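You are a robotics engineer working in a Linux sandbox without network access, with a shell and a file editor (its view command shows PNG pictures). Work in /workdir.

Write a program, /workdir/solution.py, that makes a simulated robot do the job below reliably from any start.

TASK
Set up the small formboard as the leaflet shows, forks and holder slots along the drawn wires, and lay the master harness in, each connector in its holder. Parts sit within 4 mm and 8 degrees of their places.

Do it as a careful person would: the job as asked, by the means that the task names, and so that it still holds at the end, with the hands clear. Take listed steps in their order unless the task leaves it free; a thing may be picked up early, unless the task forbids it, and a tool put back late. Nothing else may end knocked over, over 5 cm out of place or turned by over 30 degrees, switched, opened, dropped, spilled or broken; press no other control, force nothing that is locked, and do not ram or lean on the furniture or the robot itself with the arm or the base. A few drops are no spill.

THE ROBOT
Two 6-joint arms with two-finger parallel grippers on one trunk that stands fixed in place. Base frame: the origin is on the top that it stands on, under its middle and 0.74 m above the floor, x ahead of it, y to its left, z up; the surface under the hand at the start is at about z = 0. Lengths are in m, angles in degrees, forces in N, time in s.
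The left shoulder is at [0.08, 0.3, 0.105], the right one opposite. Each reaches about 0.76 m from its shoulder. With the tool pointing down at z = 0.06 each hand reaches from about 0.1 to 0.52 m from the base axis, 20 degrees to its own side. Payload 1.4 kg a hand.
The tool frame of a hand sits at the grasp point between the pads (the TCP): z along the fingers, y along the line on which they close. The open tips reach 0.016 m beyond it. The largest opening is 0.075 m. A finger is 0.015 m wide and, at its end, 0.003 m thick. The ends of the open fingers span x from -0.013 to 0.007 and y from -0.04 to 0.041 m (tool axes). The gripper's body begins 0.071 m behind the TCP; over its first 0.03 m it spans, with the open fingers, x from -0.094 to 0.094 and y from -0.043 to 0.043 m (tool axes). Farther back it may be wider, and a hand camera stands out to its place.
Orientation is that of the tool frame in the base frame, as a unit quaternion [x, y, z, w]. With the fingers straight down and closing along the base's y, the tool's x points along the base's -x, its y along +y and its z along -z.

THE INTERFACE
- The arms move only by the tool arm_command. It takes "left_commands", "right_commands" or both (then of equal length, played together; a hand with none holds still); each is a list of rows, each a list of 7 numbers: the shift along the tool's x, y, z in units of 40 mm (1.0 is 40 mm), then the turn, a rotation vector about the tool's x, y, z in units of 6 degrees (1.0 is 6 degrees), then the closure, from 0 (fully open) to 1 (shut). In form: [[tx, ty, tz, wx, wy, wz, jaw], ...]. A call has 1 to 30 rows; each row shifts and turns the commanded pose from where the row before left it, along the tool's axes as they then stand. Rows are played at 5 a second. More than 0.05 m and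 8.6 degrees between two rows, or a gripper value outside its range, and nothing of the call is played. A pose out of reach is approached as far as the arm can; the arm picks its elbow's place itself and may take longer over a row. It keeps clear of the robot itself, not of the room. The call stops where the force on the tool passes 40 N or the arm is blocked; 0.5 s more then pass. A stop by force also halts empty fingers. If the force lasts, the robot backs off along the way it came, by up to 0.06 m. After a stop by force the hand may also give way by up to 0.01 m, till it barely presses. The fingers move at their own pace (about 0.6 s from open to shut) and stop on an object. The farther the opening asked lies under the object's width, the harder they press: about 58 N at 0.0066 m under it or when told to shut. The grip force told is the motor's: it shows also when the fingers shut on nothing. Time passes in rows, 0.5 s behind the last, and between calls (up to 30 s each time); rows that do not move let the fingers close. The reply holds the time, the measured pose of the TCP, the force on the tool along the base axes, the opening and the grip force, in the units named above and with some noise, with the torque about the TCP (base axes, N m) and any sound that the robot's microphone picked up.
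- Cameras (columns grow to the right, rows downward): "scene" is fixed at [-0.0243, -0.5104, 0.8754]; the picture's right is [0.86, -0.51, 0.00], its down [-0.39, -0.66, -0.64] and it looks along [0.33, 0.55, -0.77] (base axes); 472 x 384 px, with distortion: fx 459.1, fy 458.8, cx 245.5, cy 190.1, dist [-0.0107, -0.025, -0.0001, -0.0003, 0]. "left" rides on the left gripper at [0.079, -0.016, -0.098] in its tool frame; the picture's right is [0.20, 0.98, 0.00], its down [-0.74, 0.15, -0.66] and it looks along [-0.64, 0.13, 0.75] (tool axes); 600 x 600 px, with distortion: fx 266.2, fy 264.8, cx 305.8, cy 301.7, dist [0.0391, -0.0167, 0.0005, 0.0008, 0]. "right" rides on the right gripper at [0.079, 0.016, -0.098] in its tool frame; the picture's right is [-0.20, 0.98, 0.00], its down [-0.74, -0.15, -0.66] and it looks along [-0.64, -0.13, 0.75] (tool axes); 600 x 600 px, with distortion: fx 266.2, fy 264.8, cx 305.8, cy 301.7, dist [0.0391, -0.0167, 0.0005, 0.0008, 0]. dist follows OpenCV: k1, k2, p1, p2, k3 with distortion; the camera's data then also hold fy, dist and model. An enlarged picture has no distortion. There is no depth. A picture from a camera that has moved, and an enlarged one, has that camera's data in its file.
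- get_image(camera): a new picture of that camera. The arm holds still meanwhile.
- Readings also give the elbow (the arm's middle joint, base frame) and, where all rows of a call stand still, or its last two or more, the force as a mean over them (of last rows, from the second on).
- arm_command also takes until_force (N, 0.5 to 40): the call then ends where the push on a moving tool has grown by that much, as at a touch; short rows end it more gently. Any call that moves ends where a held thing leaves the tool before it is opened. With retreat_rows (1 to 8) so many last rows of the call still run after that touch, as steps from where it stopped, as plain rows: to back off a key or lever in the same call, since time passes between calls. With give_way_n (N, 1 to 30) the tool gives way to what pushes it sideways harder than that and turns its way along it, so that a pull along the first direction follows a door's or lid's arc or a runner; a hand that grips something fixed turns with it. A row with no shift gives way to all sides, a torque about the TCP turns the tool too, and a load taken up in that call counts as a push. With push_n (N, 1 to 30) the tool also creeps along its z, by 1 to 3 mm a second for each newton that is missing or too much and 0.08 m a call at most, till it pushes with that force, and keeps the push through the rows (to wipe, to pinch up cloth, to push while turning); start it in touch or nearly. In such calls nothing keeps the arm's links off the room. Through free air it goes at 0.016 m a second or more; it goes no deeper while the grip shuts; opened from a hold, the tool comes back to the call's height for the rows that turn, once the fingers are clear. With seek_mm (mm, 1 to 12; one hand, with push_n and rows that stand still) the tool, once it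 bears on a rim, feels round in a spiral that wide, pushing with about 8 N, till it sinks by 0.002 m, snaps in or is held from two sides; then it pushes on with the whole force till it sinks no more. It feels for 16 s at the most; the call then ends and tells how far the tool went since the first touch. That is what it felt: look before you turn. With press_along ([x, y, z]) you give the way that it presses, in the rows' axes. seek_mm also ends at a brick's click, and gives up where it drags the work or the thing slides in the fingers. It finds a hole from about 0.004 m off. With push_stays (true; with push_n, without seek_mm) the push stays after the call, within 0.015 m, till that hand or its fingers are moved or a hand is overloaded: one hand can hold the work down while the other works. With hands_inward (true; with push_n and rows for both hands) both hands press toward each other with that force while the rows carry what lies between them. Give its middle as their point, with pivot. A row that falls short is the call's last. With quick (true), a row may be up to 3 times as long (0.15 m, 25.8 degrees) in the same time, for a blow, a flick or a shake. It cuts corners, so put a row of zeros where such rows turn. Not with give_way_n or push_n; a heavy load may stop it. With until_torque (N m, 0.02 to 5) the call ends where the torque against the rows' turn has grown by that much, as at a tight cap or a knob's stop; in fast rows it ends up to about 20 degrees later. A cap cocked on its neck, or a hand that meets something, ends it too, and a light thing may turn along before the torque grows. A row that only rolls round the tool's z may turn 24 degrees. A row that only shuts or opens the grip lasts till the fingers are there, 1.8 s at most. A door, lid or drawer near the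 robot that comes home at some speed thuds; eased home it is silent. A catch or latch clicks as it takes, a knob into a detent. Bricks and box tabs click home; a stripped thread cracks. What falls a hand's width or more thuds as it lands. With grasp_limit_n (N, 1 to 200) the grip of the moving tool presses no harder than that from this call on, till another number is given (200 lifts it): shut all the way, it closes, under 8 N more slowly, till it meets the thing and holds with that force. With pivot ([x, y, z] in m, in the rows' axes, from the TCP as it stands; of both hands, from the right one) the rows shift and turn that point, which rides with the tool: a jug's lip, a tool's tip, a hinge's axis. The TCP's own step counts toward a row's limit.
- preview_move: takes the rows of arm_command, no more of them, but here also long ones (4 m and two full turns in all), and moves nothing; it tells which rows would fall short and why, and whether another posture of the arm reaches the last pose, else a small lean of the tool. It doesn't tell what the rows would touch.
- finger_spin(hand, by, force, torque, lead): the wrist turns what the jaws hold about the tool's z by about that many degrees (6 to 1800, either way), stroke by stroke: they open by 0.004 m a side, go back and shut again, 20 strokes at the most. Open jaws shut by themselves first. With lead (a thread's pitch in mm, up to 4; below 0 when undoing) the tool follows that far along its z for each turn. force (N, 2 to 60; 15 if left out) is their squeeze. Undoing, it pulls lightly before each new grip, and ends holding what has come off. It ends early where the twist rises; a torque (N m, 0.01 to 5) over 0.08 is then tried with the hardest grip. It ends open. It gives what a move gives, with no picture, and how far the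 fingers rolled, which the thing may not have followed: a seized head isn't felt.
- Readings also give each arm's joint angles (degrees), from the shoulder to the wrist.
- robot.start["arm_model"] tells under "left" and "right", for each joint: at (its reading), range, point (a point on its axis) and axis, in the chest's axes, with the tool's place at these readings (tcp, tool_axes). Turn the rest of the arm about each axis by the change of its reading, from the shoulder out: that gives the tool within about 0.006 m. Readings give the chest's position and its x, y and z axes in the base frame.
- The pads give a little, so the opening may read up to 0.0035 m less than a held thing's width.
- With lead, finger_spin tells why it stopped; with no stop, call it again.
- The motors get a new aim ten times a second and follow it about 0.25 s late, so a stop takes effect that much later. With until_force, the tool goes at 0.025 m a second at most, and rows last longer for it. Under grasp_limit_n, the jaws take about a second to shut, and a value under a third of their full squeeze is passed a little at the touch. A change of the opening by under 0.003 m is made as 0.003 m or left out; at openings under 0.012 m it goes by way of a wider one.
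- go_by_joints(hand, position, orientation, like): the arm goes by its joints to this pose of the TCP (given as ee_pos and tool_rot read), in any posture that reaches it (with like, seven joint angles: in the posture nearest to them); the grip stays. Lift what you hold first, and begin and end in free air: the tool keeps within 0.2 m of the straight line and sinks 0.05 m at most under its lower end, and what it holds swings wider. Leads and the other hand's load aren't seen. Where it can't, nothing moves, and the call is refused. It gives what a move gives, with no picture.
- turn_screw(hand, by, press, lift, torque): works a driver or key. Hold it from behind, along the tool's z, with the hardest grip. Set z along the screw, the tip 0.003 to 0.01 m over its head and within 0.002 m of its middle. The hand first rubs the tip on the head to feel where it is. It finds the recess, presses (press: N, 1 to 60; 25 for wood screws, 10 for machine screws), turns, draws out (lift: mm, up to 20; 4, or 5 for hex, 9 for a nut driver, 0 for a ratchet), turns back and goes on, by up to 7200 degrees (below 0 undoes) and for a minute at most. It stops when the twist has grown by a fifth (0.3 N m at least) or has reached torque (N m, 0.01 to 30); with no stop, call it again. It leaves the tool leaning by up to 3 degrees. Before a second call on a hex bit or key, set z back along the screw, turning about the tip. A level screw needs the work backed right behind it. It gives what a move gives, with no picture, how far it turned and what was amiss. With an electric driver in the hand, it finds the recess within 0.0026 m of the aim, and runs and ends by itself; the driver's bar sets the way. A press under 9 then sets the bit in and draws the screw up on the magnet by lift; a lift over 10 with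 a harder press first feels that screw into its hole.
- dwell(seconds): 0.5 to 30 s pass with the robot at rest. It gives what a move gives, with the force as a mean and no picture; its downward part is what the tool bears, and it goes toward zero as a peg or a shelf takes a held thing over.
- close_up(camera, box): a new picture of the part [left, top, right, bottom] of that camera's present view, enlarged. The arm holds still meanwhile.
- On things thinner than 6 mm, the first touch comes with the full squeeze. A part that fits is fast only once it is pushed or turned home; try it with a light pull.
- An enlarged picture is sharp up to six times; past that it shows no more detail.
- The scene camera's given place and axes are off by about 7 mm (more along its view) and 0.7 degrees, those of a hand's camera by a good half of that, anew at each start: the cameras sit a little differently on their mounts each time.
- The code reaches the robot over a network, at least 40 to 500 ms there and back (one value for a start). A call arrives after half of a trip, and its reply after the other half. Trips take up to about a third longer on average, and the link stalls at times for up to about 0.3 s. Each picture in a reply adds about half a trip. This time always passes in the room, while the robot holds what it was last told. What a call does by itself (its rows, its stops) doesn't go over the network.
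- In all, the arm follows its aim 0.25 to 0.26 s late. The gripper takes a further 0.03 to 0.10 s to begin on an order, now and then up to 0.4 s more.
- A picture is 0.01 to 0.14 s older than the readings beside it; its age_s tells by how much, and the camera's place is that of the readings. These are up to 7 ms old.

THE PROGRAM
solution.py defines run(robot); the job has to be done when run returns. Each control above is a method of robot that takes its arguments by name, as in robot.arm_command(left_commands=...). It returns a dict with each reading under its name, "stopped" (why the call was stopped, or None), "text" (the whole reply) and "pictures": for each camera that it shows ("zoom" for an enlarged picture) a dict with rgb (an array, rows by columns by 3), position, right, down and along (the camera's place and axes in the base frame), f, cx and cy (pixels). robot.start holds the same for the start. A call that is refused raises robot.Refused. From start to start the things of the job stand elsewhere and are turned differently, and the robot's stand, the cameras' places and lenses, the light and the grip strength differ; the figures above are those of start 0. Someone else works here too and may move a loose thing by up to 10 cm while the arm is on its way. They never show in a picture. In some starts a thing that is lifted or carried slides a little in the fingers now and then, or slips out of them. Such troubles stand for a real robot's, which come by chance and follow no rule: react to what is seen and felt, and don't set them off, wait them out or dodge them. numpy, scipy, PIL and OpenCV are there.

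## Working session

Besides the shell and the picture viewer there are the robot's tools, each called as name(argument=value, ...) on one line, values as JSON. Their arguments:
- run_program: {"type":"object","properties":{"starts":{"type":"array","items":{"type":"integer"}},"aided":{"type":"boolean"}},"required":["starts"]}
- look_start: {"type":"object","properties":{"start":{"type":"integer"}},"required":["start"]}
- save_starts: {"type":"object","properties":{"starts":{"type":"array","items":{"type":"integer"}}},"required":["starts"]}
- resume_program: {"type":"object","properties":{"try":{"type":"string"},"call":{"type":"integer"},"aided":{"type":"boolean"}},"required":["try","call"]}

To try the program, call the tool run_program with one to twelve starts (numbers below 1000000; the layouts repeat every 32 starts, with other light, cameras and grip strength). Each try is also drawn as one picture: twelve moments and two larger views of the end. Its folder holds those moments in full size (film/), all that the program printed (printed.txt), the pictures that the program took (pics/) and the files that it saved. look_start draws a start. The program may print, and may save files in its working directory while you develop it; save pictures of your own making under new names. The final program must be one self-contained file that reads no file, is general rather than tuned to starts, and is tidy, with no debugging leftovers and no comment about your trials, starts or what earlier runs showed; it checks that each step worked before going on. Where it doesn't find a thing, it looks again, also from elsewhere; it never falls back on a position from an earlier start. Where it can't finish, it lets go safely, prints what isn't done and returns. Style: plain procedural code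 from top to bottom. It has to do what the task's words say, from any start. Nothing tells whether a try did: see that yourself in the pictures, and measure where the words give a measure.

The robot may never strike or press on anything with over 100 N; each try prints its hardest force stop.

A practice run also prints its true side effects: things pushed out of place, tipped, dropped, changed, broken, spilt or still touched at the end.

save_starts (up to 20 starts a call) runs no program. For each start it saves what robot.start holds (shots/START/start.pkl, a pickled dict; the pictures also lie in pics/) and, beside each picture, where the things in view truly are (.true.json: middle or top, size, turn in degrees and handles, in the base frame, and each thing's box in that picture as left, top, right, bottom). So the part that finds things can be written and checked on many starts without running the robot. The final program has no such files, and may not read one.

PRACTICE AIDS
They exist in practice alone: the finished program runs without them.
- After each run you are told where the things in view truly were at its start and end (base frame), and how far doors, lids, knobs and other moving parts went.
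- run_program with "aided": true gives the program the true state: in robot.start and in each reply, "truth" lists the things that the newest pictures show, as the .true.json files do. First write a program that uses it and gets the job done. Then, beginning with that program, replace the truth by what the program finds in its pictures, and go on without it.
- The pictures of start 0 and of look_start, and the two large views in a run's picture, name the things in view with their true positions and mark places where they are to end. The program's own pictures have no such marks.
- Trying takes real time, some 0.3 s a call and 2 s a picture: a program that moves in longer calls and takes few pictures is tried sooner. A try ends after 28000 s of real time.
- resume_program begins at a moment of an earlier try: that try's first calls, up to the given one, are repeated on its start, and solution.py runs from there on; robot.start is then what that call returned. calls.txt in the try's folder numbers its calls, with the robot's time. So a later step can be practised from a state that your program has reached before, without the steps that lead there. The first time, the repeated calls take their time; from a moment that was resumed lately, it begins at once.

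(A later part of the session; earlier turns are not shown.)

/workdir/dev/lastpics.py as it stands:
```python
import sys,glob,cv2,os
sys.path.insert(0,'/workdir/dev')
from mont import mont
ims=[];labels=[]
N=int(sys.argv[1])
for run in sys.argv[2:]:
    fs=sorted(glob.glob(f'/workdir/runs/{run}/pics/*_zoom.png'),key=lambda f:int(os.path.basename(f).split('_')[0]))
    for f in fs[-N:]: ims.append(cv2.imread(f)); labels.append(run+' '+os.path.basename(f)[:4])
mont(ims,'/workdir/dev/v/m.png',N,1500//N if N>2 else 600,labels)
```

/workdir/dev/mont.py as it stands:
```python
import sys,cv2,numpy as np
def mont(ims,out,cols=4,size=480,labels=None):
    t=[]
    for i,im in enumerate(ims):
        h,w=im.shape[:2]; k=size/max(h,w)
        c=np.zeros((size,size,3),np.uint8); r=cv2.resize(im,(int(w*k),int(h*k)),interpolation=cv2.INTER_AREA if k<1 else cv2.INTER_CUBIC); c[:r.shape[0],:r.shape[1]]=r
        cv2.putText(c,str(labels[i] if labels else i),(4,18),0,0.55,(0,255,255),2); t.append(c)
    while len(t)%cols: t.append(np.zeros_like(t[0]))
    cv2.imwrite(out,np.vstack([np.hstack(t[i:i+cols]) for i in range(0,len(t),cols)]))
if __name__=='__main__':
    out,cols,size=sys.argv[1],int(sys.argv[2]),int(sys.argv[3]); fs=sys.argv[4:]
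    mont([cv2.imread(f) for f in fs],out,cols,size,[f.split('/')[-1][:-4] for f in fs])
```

View /workdir/runs/028_start210/film.png

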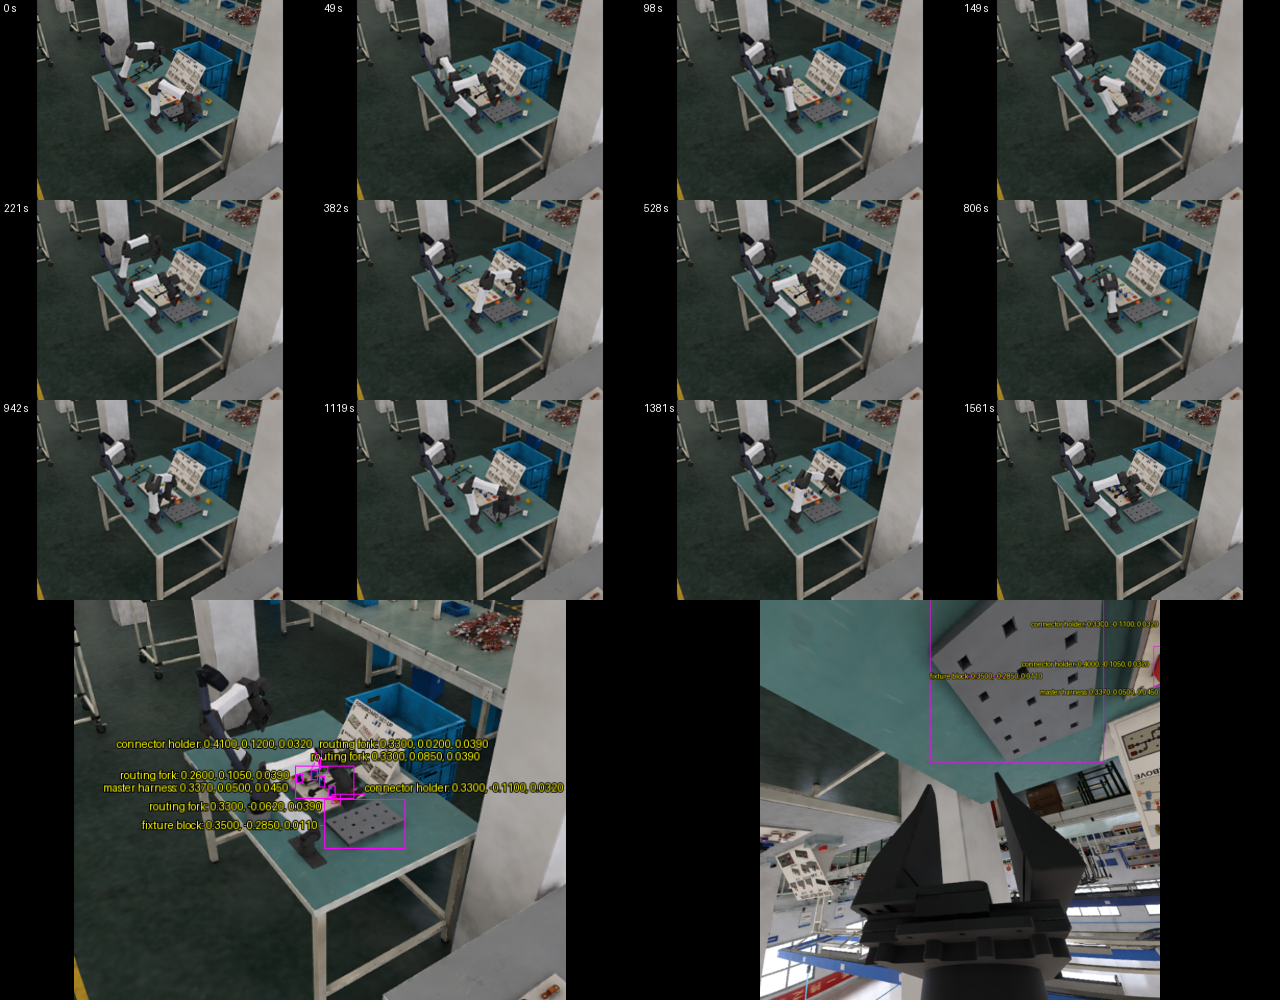

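View /workdir/dev/v/m.png

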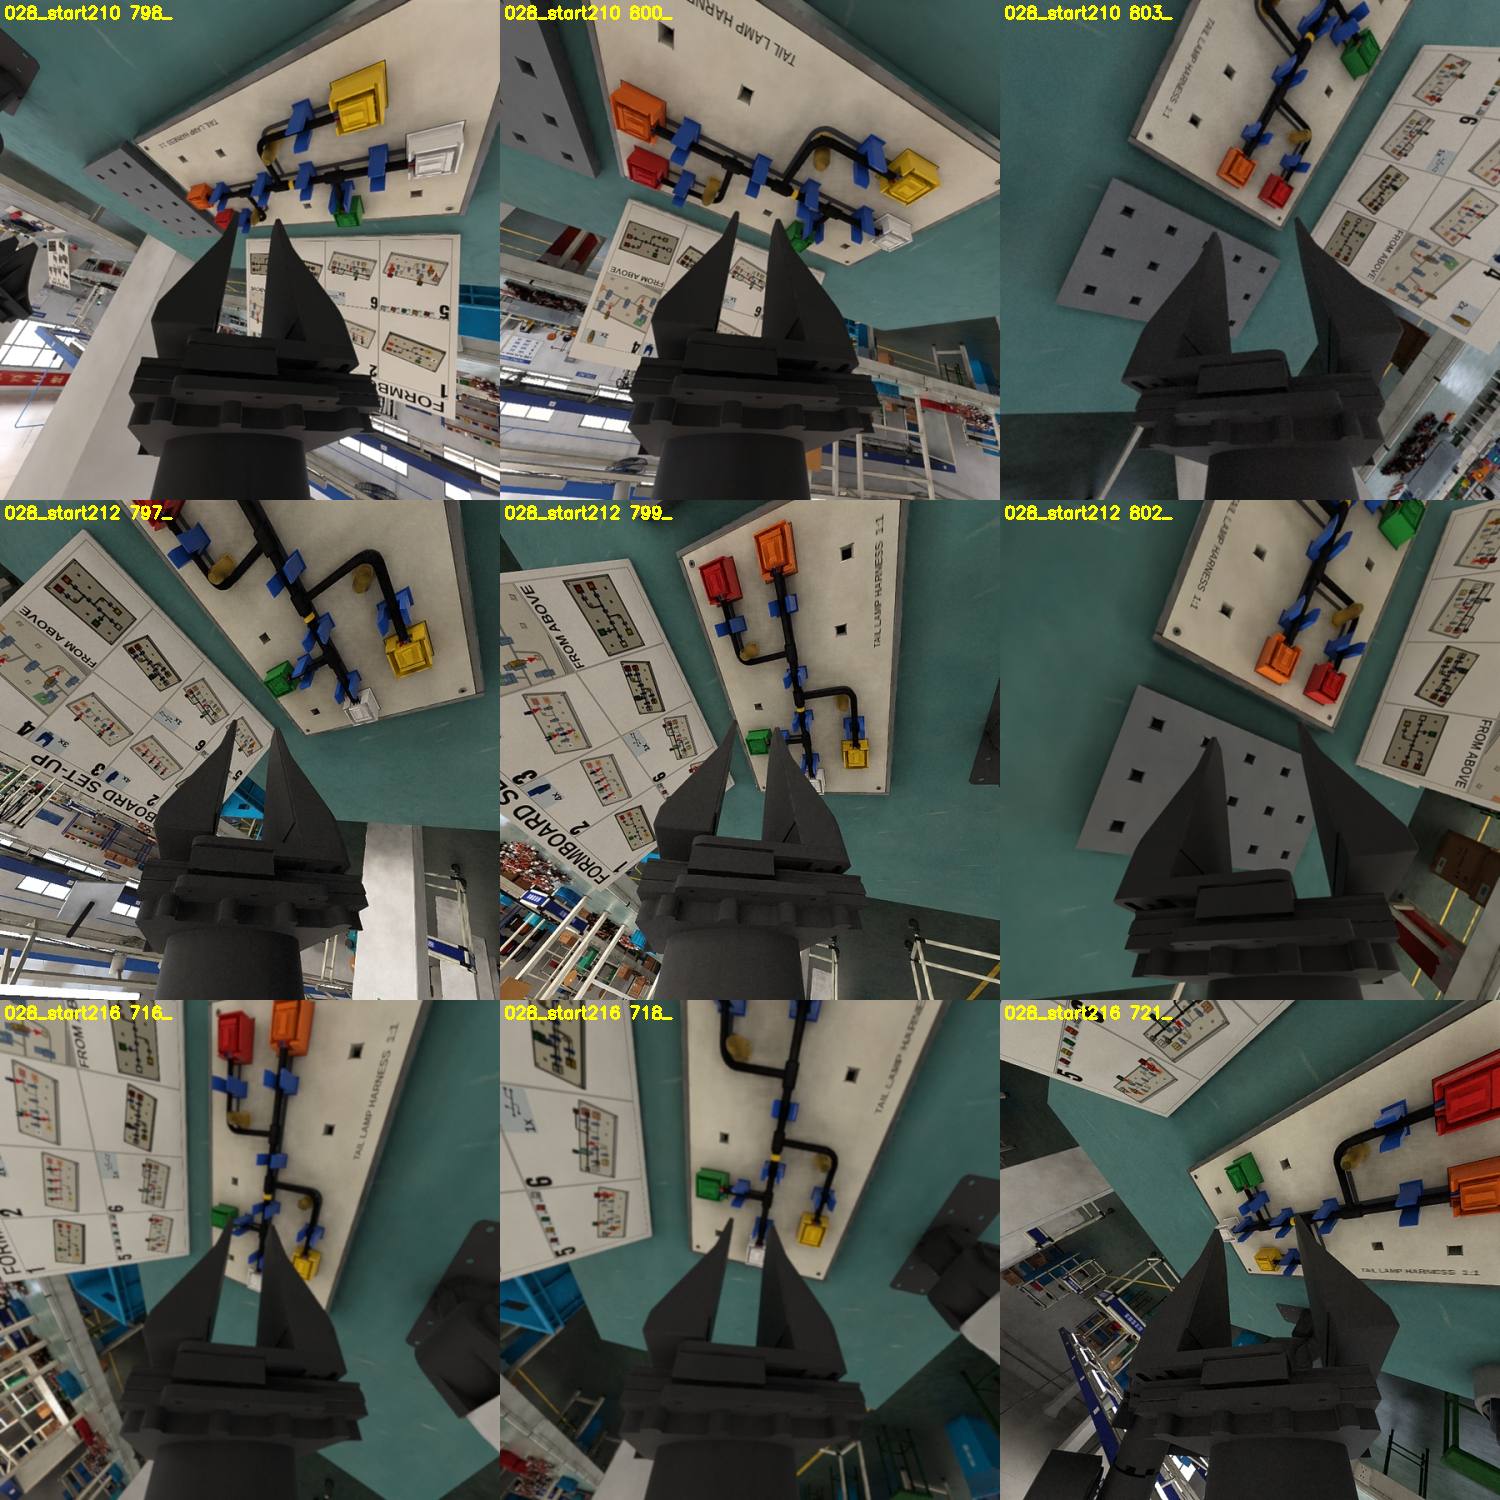

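run_program(starts=[218,219,220,221,222,223,224,225])

```text
start 218: the program ran to its end; ended at 1759 s after 835 calls; force stops 0; side effects: none; picture: runs/029_start218/film.png
truly, at the start (base frame, m): routing fork middle [0.19, 0.067, 0.027], turned -32.0 degrees; routing fork middle [0.549, -0.293, 0.027], turned -133.0 degrees; routing fork middle [0.548, -0.117, 0.027], turned 42.0 degrees; routing fork middle [0.48, -0.056, 0.007], turned 81.0 degrees; routing fork middle [0.489, 0.036, 0.027], turned 64.0 degrees; routing fork middle [0.505, -0.165, 0.027], turned -156.0 degrees; routing fork middle [0.536, -0.215, 0.027], turned -53.0 degrees; corner post middle [0.135, -0.174, 0.027], turned -89.0 degrees; corner post middle [0.157, -0.221, 0.027], turned -99.0 degrees; connector holder middle [0.09, -0.044, 0.02], turned -8.0 degrees; connector holder middle [0.493, -0.021, 0.017], turned 9.0 degrees; connector holder middle [0.292, -0.346, 0.02], turned 157.0 degrees; connector holder middle [0.411, -0.08, 0.017], turned -89.0 degrees; connector holder middle [0.388, -0.299, 0.017], turned -62.0 degrees; master harness middle [0.418, 0.55, 0.009], turned 13.0 degrees; fixture block middle [0.35, -0.185, 0.011], turned -90.0 degrees
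truly, at the end (base frame, m): routing fork middle [0.33, 0.265, 0.039], turned -90.0 degrees; routing fork middle [0.33, 0.12, 0.039], turned -90.0 degrees; routing fork middle [0.4, 0.042, 0.039], turned 90.0 degrees; routing fork middle [0.368, 0.22, 0.039], turned 0.0 degrees; routing fork middle [0.26, 0.205, 0.039], turned 90.0 degrees; routing fork middle [0.33, 0.038, 0.039], turned -90.0 degrees; routing fork middle [0.33, 0.185, 0.039], turned 90.0 degrees; corner post middle [0.274, 0.164, 0.039], turned -90.0 degrees; corner post middle [0.386, 0.076, 0.039], turned 1.0 degrees; connector holder middle [0.33, 0.31, 0.032], turned 90.0 degrees; connector holder middle [0.33, -0.01, 0.032], turned -90.0 degrees; connector holder middle [0.41, 0.22, 0.032], turned 0.0 degrees; connector holder middle [0.26, 0.255, 0.032], turned 90.0 degrees; connector holder middle [0.4, -0.005, 0.032], turned -90.0 degrees; master harness middle [0.337, 0.15, 0.045], turned -90.0 degrees; fixture block middle [0.35, -0.185, 0.011], turned -90.0 degrees
The formboard is set up and the harness is laid in.

start 219: the program ran to its end; ended at 1407 s after 723 calls; force stops 0; side effects: none; picture: runs/029_start219/film.png
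truly, at the start (base frame, m): routing fork middle [0.243, -0.033, 0.027], turned -14.0 degrees; routing fork middle [0.575, -0.244, 0.027], turned 9.0 degrees; routing fork middle [0.067, 0.126, 0.027], turned 121.0 degrees; routing fork middle [0.105, -0.016, 0.027], turned 51.0 degrees; routing fork middle [0.123, -0.164, 0.012], turned 143.0 degrees; routing fork middle [0.17, 0.018, 0.027], turned -173.0 degrees; routing fork middle [0.499, 0.09, 0.027], turned -150.0 degrees; corner post middle [0.35, -0.135, 0.034], turned -90.0 degrees; corner post middle [0.502, -0.019, 0.027], turned -89.0 degrees; connector holder middle [0.506, 0.141, 0.02], turned -88.0 degrees; connector holder middle [0.584, -0.083, 0.02], turned -58.0 degrees; connector holder middle [0.417, -0.281, 0.02], turned 71.0 degrees; connector holder middle [0.252, -0.278, 0.02], turned -133.0 degrees; connector holder middle [0.462, -0.135, 0.027], turned -90.0 degrees; master harness middle [0.344, 0.62, 0.009], turned -59.0 degrees; fixture block middle [0.35, -0.135, 0.011], turned -90.0 degrees
truly, at the end (base frame, m): routing fork middle [0.33, 0.088, 0.039], turned -90.0 degrees; routing fork middle [0.4, 0.092, 0.039], turned 89.0 degrees; routing fork middle [0.33, 0.17, 0.039], turned 90.0 degrees; routing fork middle [0.33, 0.315, 0.039], turned -90.0 degrees; routing fork middle [0.26, 0.255, 0.039], turned 90.0 degrees; routing fork middle [0.33, 0.235, 0.039], turned -90.0 degrees; routing fork middle [0.368, 0.27, 0.039], turned -180.0 degrees; corner post middle [0.386, 0.126, 0.039], turned -90.0 degrees; corner post middle [0.274, 0.214, 0.039], turned 0.0 degrees; connector holder middle [0.33, 0.36, 0.032], turned 90.0 degrees; connector holder middle [0.33, 0.04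, 0.032], turned -90.0 degrees; connector holder middle [0.41, 0.27, 0.032], turned 0.0 degrees; connector holder middle [0.26, 0.305, 0.032], turned 90.0 degrees; connector holder middle [0.4, 0.045, 0.032], turned -90.0 degrees; master harness middle [0.336, 0.201, 0.045], turned -90.0 degrees; fixture block middle [0.35, -0.135, 0.011], turned -90.0 degrees
The formboard is set up and the harness is laid in.

start 220: the program ran to its end; ended at 1534 s after 702 calls; force stops 0; side effects: none; picture: runs/029_start220/film.png
truly, at the start (base frame, m): routing fork middle [0.182, -0.258, 0.027], turned 153.0 degrees; routing fork middle [0.277, -0.326, 0.027], turned -78.0 degrees; routing fork middle [0.083, -0.056, 0.027], turned -168.0 degrees; routing fork middle [0.12, -0.133, 0.027], turned 109.0 degrees; routing fork middle [0.218, -0.267, 0.027], turned -7.0 degrees; routing fork middle [0.64, -0.01, 0.027], turned 86.0 degrees; corner post middle [0.416, -0.253, 0.027], turned 85.0 degrees; corner post middle [0.338, -0.305, 0.027], turned 41.0 degrees; connector holder middle [0.279, -0.256, 0.017], turned -6.0 degrees; connector holder middle [0.088, 0.106, 0.02], turned 17.0 degrees; connector holder middle [0.652, -0.096, 0.02], turned -12.0 degrees; connector holder middle [0.325, -0.031, 0.017], turned -94.0 degrees; connector holder middle [0.584, -0.087, 0.02], turned 146.0 degrees; master harness middle [0.303, 0.611, 0.009], turned 47.0 degrees; fixture block middle [0.35, -0.135, 0.011], turned -90.0 degrees; leaflet middle [0.619, 0.256, 0.133], turned -88.0 degrees
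truly, at the end (base frame, m): routing fork middle [0.26, 0.255, 0.039], turned 91.0 degrees; routing fork middle [0.4, 0.092, 0.039], turned -89.0 degrees; routing fork middle [0.33, 0.088, 0.039], turned 90.0 degrees; routing fork middle [0.33, 0.17, 0.039], turned 90.0 degrees; routing fork middle [0.33, 0.235, 0.039], turned 90.0 degrees; routing fork middle [0.33, 0.315, 0.039], turned 90.0 degrees; routing fork middle [0.368, 0.27, 0.039], turned -180.0 degrees; corner post middle [0.274, 0.214, 0.039], turned 90.0 degrees; corner post middle [0.386, 0.126, 0.039], turned 0.0 degrees; connector holder middle [0.33, 0.36, 0.032], turned 90.0 degrees; connector holder middle [0.33, 0.04, 0.032], turned -89.0 degrees; connector holder middle [0.41, 0.27, 0.032], turned 0.0 degrees; connector holder middle [0.26, 0.305, 0.032], turned 90.0 degrees; connector holder middle [0.4, 0.045, 0.032], turned -90.0 degrees; master harness middle [0.336, 0.201, 0.045], turned -89.0 degrees; fixture block middle [0.35, -0.135, 0.011], turned -90.0 degrees
The formboard is set up and the harness is laid in.

start 221: the program ran to its end; ended at 1729 s after 775 calls; force stops 0; side effects: none; picture: runs/029_start221/film.png
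truly, at the start (base frame, m): routing fork middle [0.166, -0.162, 0.012], turned 83.0 degrees; routing fork middle [0.533, -0.215, 0.027], turned 144.0 degrees; routing fork middle [0.238, -0.193, 0.034], turned -90.0 degrees; routing fork middle [0.161, -0.007, 0.027], turned 122.0 degrees; routing fork middle [0.375, -0.262, 0.012], turned -4.0 degrees; routing fork middle [0.614, -0.032, 0.027], turned 14.0 degrees; corner post middle [0.181, -0.274, 0.027], turned 106.0 degrees; corner post middle [0.524, -0.118, 0.027], turned -4.0 degrees; connector holder middle [0.608, -0.093, 0.02], turned 77.0 degrees; connector holder middle [0.294, -0.311, 0.02], turned 88.0 degrees; connector holder middle [0.083, 0.039, 0.02], turned 139.0 degrees; connector holder middle [0.494, -0.008, 0.02], turned -60.0 degrees; connector holder middle [0.348, -0.319, 0.02], turned -9.0 degrees; master harness middle [0.339, 0.597, 0.009], turned 117.0 degrees; fixture block middle [0.35, -0.135, 0.011], turned -90.0 degrees; leaflet middle [0.636, 0.227, 0.133], turned -92.0 degrees
truly, at the end (base frame, m): routing fork middle [0.26, 0.255, 0.039], turned -90.0 degrees; routing fork middle [0.33, 0.17, 0.039], turned -90.0 degrees; routing fork middle [0.33, 0.088, 0.039], turned -90.0 degrees; routing fork middle [0.33, 0.315, 0.039], turned -90.0 degrees; routing fork middle [0.368, 0.27, 0.039], turned 180.0 degrees; routing fork middle [0.4, 0.092, 0.039], turned 90.0 degrees; routing fork middle [0.33, 0.235, 0.039], turned -90.0 degrees; corner post middle [0.274, 0.214, 0.039], turned -180.0 degrees; corner post middle [0.386, 0.126, 0.039], turned 0.0 degrees; connector holder middle [0.33, 0.36, 0.032], turned 90.0 degrees; connector holder middle [0.33, 0.04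, 0.032], turned -90.0 degrees; connector holder middle [0.41, 0.27, 0.032], turned 0.0 degrees; connector holder middle [0.26, 0.305, 0.032], turned 90.0 degrees; connector holder middle [0.4, 0.045, 0.032], turned -90.0 degrees; master harness middle [0.336, 0.198, 0.045], turned -90.0 degrees; fixture block middle [0.35, -0.135, 0.011], turned -90.0 degrees
The formboard is set up and the harness is laid in.

start 222: the program ran to its end; ended at 1561 s after 808 calls; force stops 0; side effects: none; picture: runs/029_start222/film.png
truly, at the start (base frame, m): routing fork middle [0.171, -0.066, 0.007], turned 16.0 degrees; routing fork middle [0.369, -0.017, 0.027], turned -119.0 degrees; routing fork middle [0.47, 0.028, 0.027], turned 129.0 degrees; routing fork middle [0.593, -0.046, 0.027], turned 117.0 degrees; routing fork middle [0.347, -0.291, 0.027], turned -138.0 degrees; routing fork middle [0.301, -0.025, 0.027], turned -176.0 degrees; routing fork middle [0.584, -0.112, 0.027], turned -173.0 degrees; corner post middle [0.37, -0.252, 0.027], turned -161.0 degrees; corner post middle [0.12, 0.102, 0.027], turned -66.0 degrees; connector holder middle [0.495, 0.117, 0.02], turned -100.0 degrees; connector holder middle [0.506, -0.3, 0.02], turned -67.0 degrees; connector holder middle [0.303, -0.255, 0.017], turned 10.0 degrees; connector holder middle [0.507, -0.202, 0.017], turned -163.0 degrees; connector holder middle [0.133, -0.157, 0.02], turned -52.0 degrees; master harness middle [0.35, 0.626, 0.009], turned -173.0 degrees; fixture block middle [0.35, -0.135, 0.011], turned -90.0 degrees
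truly, at the end (base frame, m): routing fork middle [0.26, 0.255, 0.039], turned -90.0 degrees; routing fork middle [0.33, 0.17, 0.039], turned -90.0 degrees; routing fork middle [0.33, 0.315, 0.039], turned -89.0 degrees; routing fork middle [0.368, 0.27, 0.039], turned 180.0 degrees; routing fork middle [0.33, 0.088, 0.039], turned -90.0 degrees; routing fork middle [0.33, 0.235, 0.039], turned 89.0 degrees; routing fork middle [0.4, 0.092, 0.039], turned -90.0 degrees; corner post middle [0.386, 0.126, 0.039], turned 180.0 degrees; corner post middle [0.274, 0.214, 0.039], turned 180.0 degrees; connector holder middle [0.33, 0.36, 0.032], turned 90.0 degrees; connector holder middle [0.41, 0.27, 0.032], turned 0.0 degrees; connector holder middle [0.26, 0.305, 0.032], turned 90.0 degrees; connector holder middle [0.4, 0.045, 0.032], turned -90.0 degrees; master harness middle [0.336, 0.201, 0.045], turned -90.0 degrees; fixture block middle [0.35, -0.135, 0.011], turned -90.0 degrees
The formboard is set up and the harness is laid in.

start 223: the program ran to its end; ended at 1485 s after 718 calls; force stops 0; side effects: none; picture: runs/029_start223/film.png
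truly, at the start (base frame, m): routing fork middle [0.188, -0.134, 0.027], turned 115.0 degrees; routing fork middle [0.289, -0.364, 0.027], turned 5.0 degrees; routing fork middle [0.125, -0.13, 0.027], turned -4.0 degrees; routing fork middle [0.136, -0.087, 0.027], turned -122.0 degrees; routing fork middle [0.358, -0.363, 0.027], turned -166.0 degrees; routing fork middle [0.525, -0.335, 0.027], turned -28.0 degrees; routing fork middle [0.242, -0.373, 0.027], turned -119.0 degrees; corner post middle [0.598, -0.286, 0.027], turned 94.0 degrees; corner post middle [0.45, -0.375, 0.027], turned -176.0 degrees; connector holder middle [0.032, -0.165, 0.02], turned 67.0 degrees; connector holder middle [0.563, -0.178, 0.02], turned 78.0 degrees; connector holder middle [0.495, -0.072, 0.02], turned 101.0 degrees; connector holder middle [0.651, -0.208, 0.02], turned 98.0 degrees; connector holder middle [0.475, 0.104, 0.02], turned 174.0 degrees; master harness middle [0.384, 0.49, 0.009], turned 98.0 degrees; fixture block middle [0.35, -0.235, 0.011], turned -90.0 degrees
truly, at the end (base frame, m): routing fork middle [0.368, 0.17, 0.039], turned 180.0 degrees; routing fork middle [0.33, 0.07, 0.039], turned 90.0 degrees; routing fork middle [0.33, 0.215, 0.039], turned 90.0 degrees; routing fork middle [0.26, 0.155, 0.039], turned -90.0 degrees; routing fork middle [0.33, 0.135, 0.039], turned -90.0 degrees; routing fork middle [0.4, -0.008, 0.039], turned 90.0 degrees; routing fork middle [0.33, -0.012, 0.039], turned 90.0 degrees; corner post middle [0.274, 0.114, 0.039], turned 91.0 degrees; corner post middle [0.386, 0.026, 0.039], turned -180.0 degrees; connector holder middle [0.33, 0.26, 0.032], turned 90.0 degrees; connector holder middle [0.33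, -0.06, 0.032], turned -90.0 degrees; connector holder middle [0.41, 0.17, 0.032], turned 0.0 degrees; connector holder middle [0.26, 0.205, 0.032], turned 89.0 degrees; connector holder middle [0.4, -0.055, 0.032], turned -90.0 degrees; master harness middle [0.336, 0.098, 0.045], turned -90.0 degrees; fixture block middle [0.35, -0.235, 0.011], turned -90.0 degrees
The formboard is set up and the harness is laid in.

start 224: the program ran to its end; ended at 1795 s after 738 calls; force stops 0; side effects: none; picture: runs/029_start224/film.png
truly, at the start (base frame, m): routing fork middle [0.183, 0.021, 0.027], turned 109.0 degrees; routing fork middle [0.427, -0.289, 0.027], turned -146.0 degrees; routing fork middle [0.522, -0.075, 0.027], turned 52.0 degrees; routing fork middle [0.572, -0.044, 0.027], turned -73.0 degrees; routing fork middle [0.177, 0.116, 0.027], turned 80.0 degrees; routing fork middle [0.106, -0.199, 0.027], turned -3.0 degrees; routing fork middle [0.334, -0.253, 0.027], turned 82.0 degrees; corner post middle [0.301, -0.288, 0.027], turned 28.0 degrees; corner post middle [0.084, -0.059, 0.027], turned -84.0 degrees; connector holder middle [0.48, -0.253, 0.017], turned 26.0 degrees; connector holder middle [0.323, -0.022, 0.02], turned 173.0 degrees; connector holder middle [0.088, 0.102, 0.02], turned 57.0 degrees; connector holder middle [0.498, 0.047, 0.02], turned 159.0 degrees; connector holder middle [0.498, 0.132, 0.02], turned 66.0 degrees; master harness middle [0.371, 0.595, 0.009], turned 104.0 degrees; fixture block middle [0.35, -0.135, 0.011], turned -90.0 degrees
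truly, at the end (base frame, m): routing fork middle [0.33, 0.315, 0.039], turned -90.0 degrees; routing fork middle [0.33, 0.17, 0.039], turned -90.0 degrees; routing fork middle [0.4, 0.092, 0.039], turned 90.0 degrees; routing fork middle [0.368, 0.27, 0.039], turned 0.0 degrees; routing fork middle [0.33, 0.235, 0.039], turned -90.0 degrees; routing fork middle [0.26, 0.255, 0.039], turned 88.0 degrees; routing fork middle [0.33, 0.088, 0.039], turned 90.0 degrees; corner post middle [0.386, 0.126, 0.039], turned 0.0 degrees; corner post middle [0.274, 0.214, 0.039], turned 1.0 degrees; connector holder middle [0.33, 0.36, 0.032], turned 90.0 degrees; connector holder middle [0.33, 0.04, 0.032], turned -90.0 degrees; connector holder middle [0.41, 0.27, 0.032], turned 0.0 degrees; connector holder middle [0.26, 0.305, 0.032], turned 90.0 degrees; connector holder middle [0.4, 0.045, 0.032], turned -90.0 degrees; master harness middle [0.336, 0.199, 0.045], turned -90.0 degrees; fixture block middle [0.35, -0.135, 0.011], turned -90.0 degrees
The formboard is set up and the harness is laid in.

start 225: the program ran to its end; ended at 1382 s after 638 calls; force stops 0; side effects: none; picture: runs/029_start225/film.png
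truly, at the start (base frame, m): routing fork middle [0.08, -0.161, 0.027], turned -17.0 degrees; routing fork middle [0.156, 0.206, 0.027], turned 10.0 degrees; routing fork middle [0.527, -0.142, 0.027], turned 46.0 degrees; routing fork middle [0.501, 0.164, 0.027], turned -23.0 degrees; routing fork middle [0.113, 0.035, 0.027], turned 20.0 degrees; routing fork middle [0.173, -0.269, 0.027], turned 151.0 degrees; routing fork middle [0.273, -0.312, 0.027], turned 83.0 degrees; corner post middle [0.469, -0.33, 0.027], turned 135.0 degrees; corner post middle [0.311, -0.27, 0.027], turned 38.0 degrees; connector holder middle [0.492, 0.11, 0.02], turned -67.0 degrees; connector holder middle [0.406, -0.135, 0.027], turned -90.0 degrees; connector holder middle [0.55, -0.091, 0.02], turned -24.0 degrees; connector holder middle [0.083, -0.019, 0.02], turned -100.0 degrees; connector holder middle [0.162, 0.004, 0.02], turned 16.0 degrees; master harness middle [0.408, 0.589, 0.009], turned 89.0 degrees; fixture block middle [0.35, -0.135, 0.011], turned -90.0 degrees
truly, at the end (base frame, m): routing fork middle [0.4, 0.092, 0.039], turned 90.0 degrees; routing fork middle [0.33, 0.235, 0.039], turned -90.0 degrees; routing fork middle [0.26, 0.255, 0.039], turned 90.0 degrees; routing fork middle [0.368, 0.27, 0.039], turned 0.0 degrees; routing fork middle [0.33, 0.315, 0.039], turned 90.0 degrees; routing fork middle [0.33, 0.17, 0.039], turned -90.0 degrees; routing fork middle [0.33, 0.088, 0.039], turned 91.0 degrees; corner post middle [0.274, 0.214, 0.039], turned -180.0 degrees; corner post middle [0.386, 0.126, 0.039], turned 0.0 degrees; connector holder middle [0.33, 0.36, 0.032], turned 90.0 degrees; connector holder middle [0.33, 0.04, 0.032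], turned -90.0 degrees; connector holder middle [0.41, 0.27, 0.032], turned 0.0 degrees; connector holder middle [0.26, 0.305, 0.032], turned 90.0 degrees; connector holder middle [0.4, 0.045, 0.032], turned -90.0 degrees; master harness middle [0.335, 0.199, 0.045], turned -90.0 degrees; fixture block middle [0.35, -0.135, 0.011], turned -90.0 degrees
The formboard is set up and the harness is laid in.
```

```bash
cd /workdir/dev; md5sum ../solution.py final_v2.py ../runs/029_start222/solution.py; python3 lastpics.py 3 029_start222 029_start224 2>&1 | tail -3
```

```text
38cdff9c553026d608ac140f030d655b  ../solution.py
38cdff9c553026d608ac140f030d655b  final_v2.py
38cdff9c553026d608ac140f030d655b  ../runs/029_start222/solution.py
```

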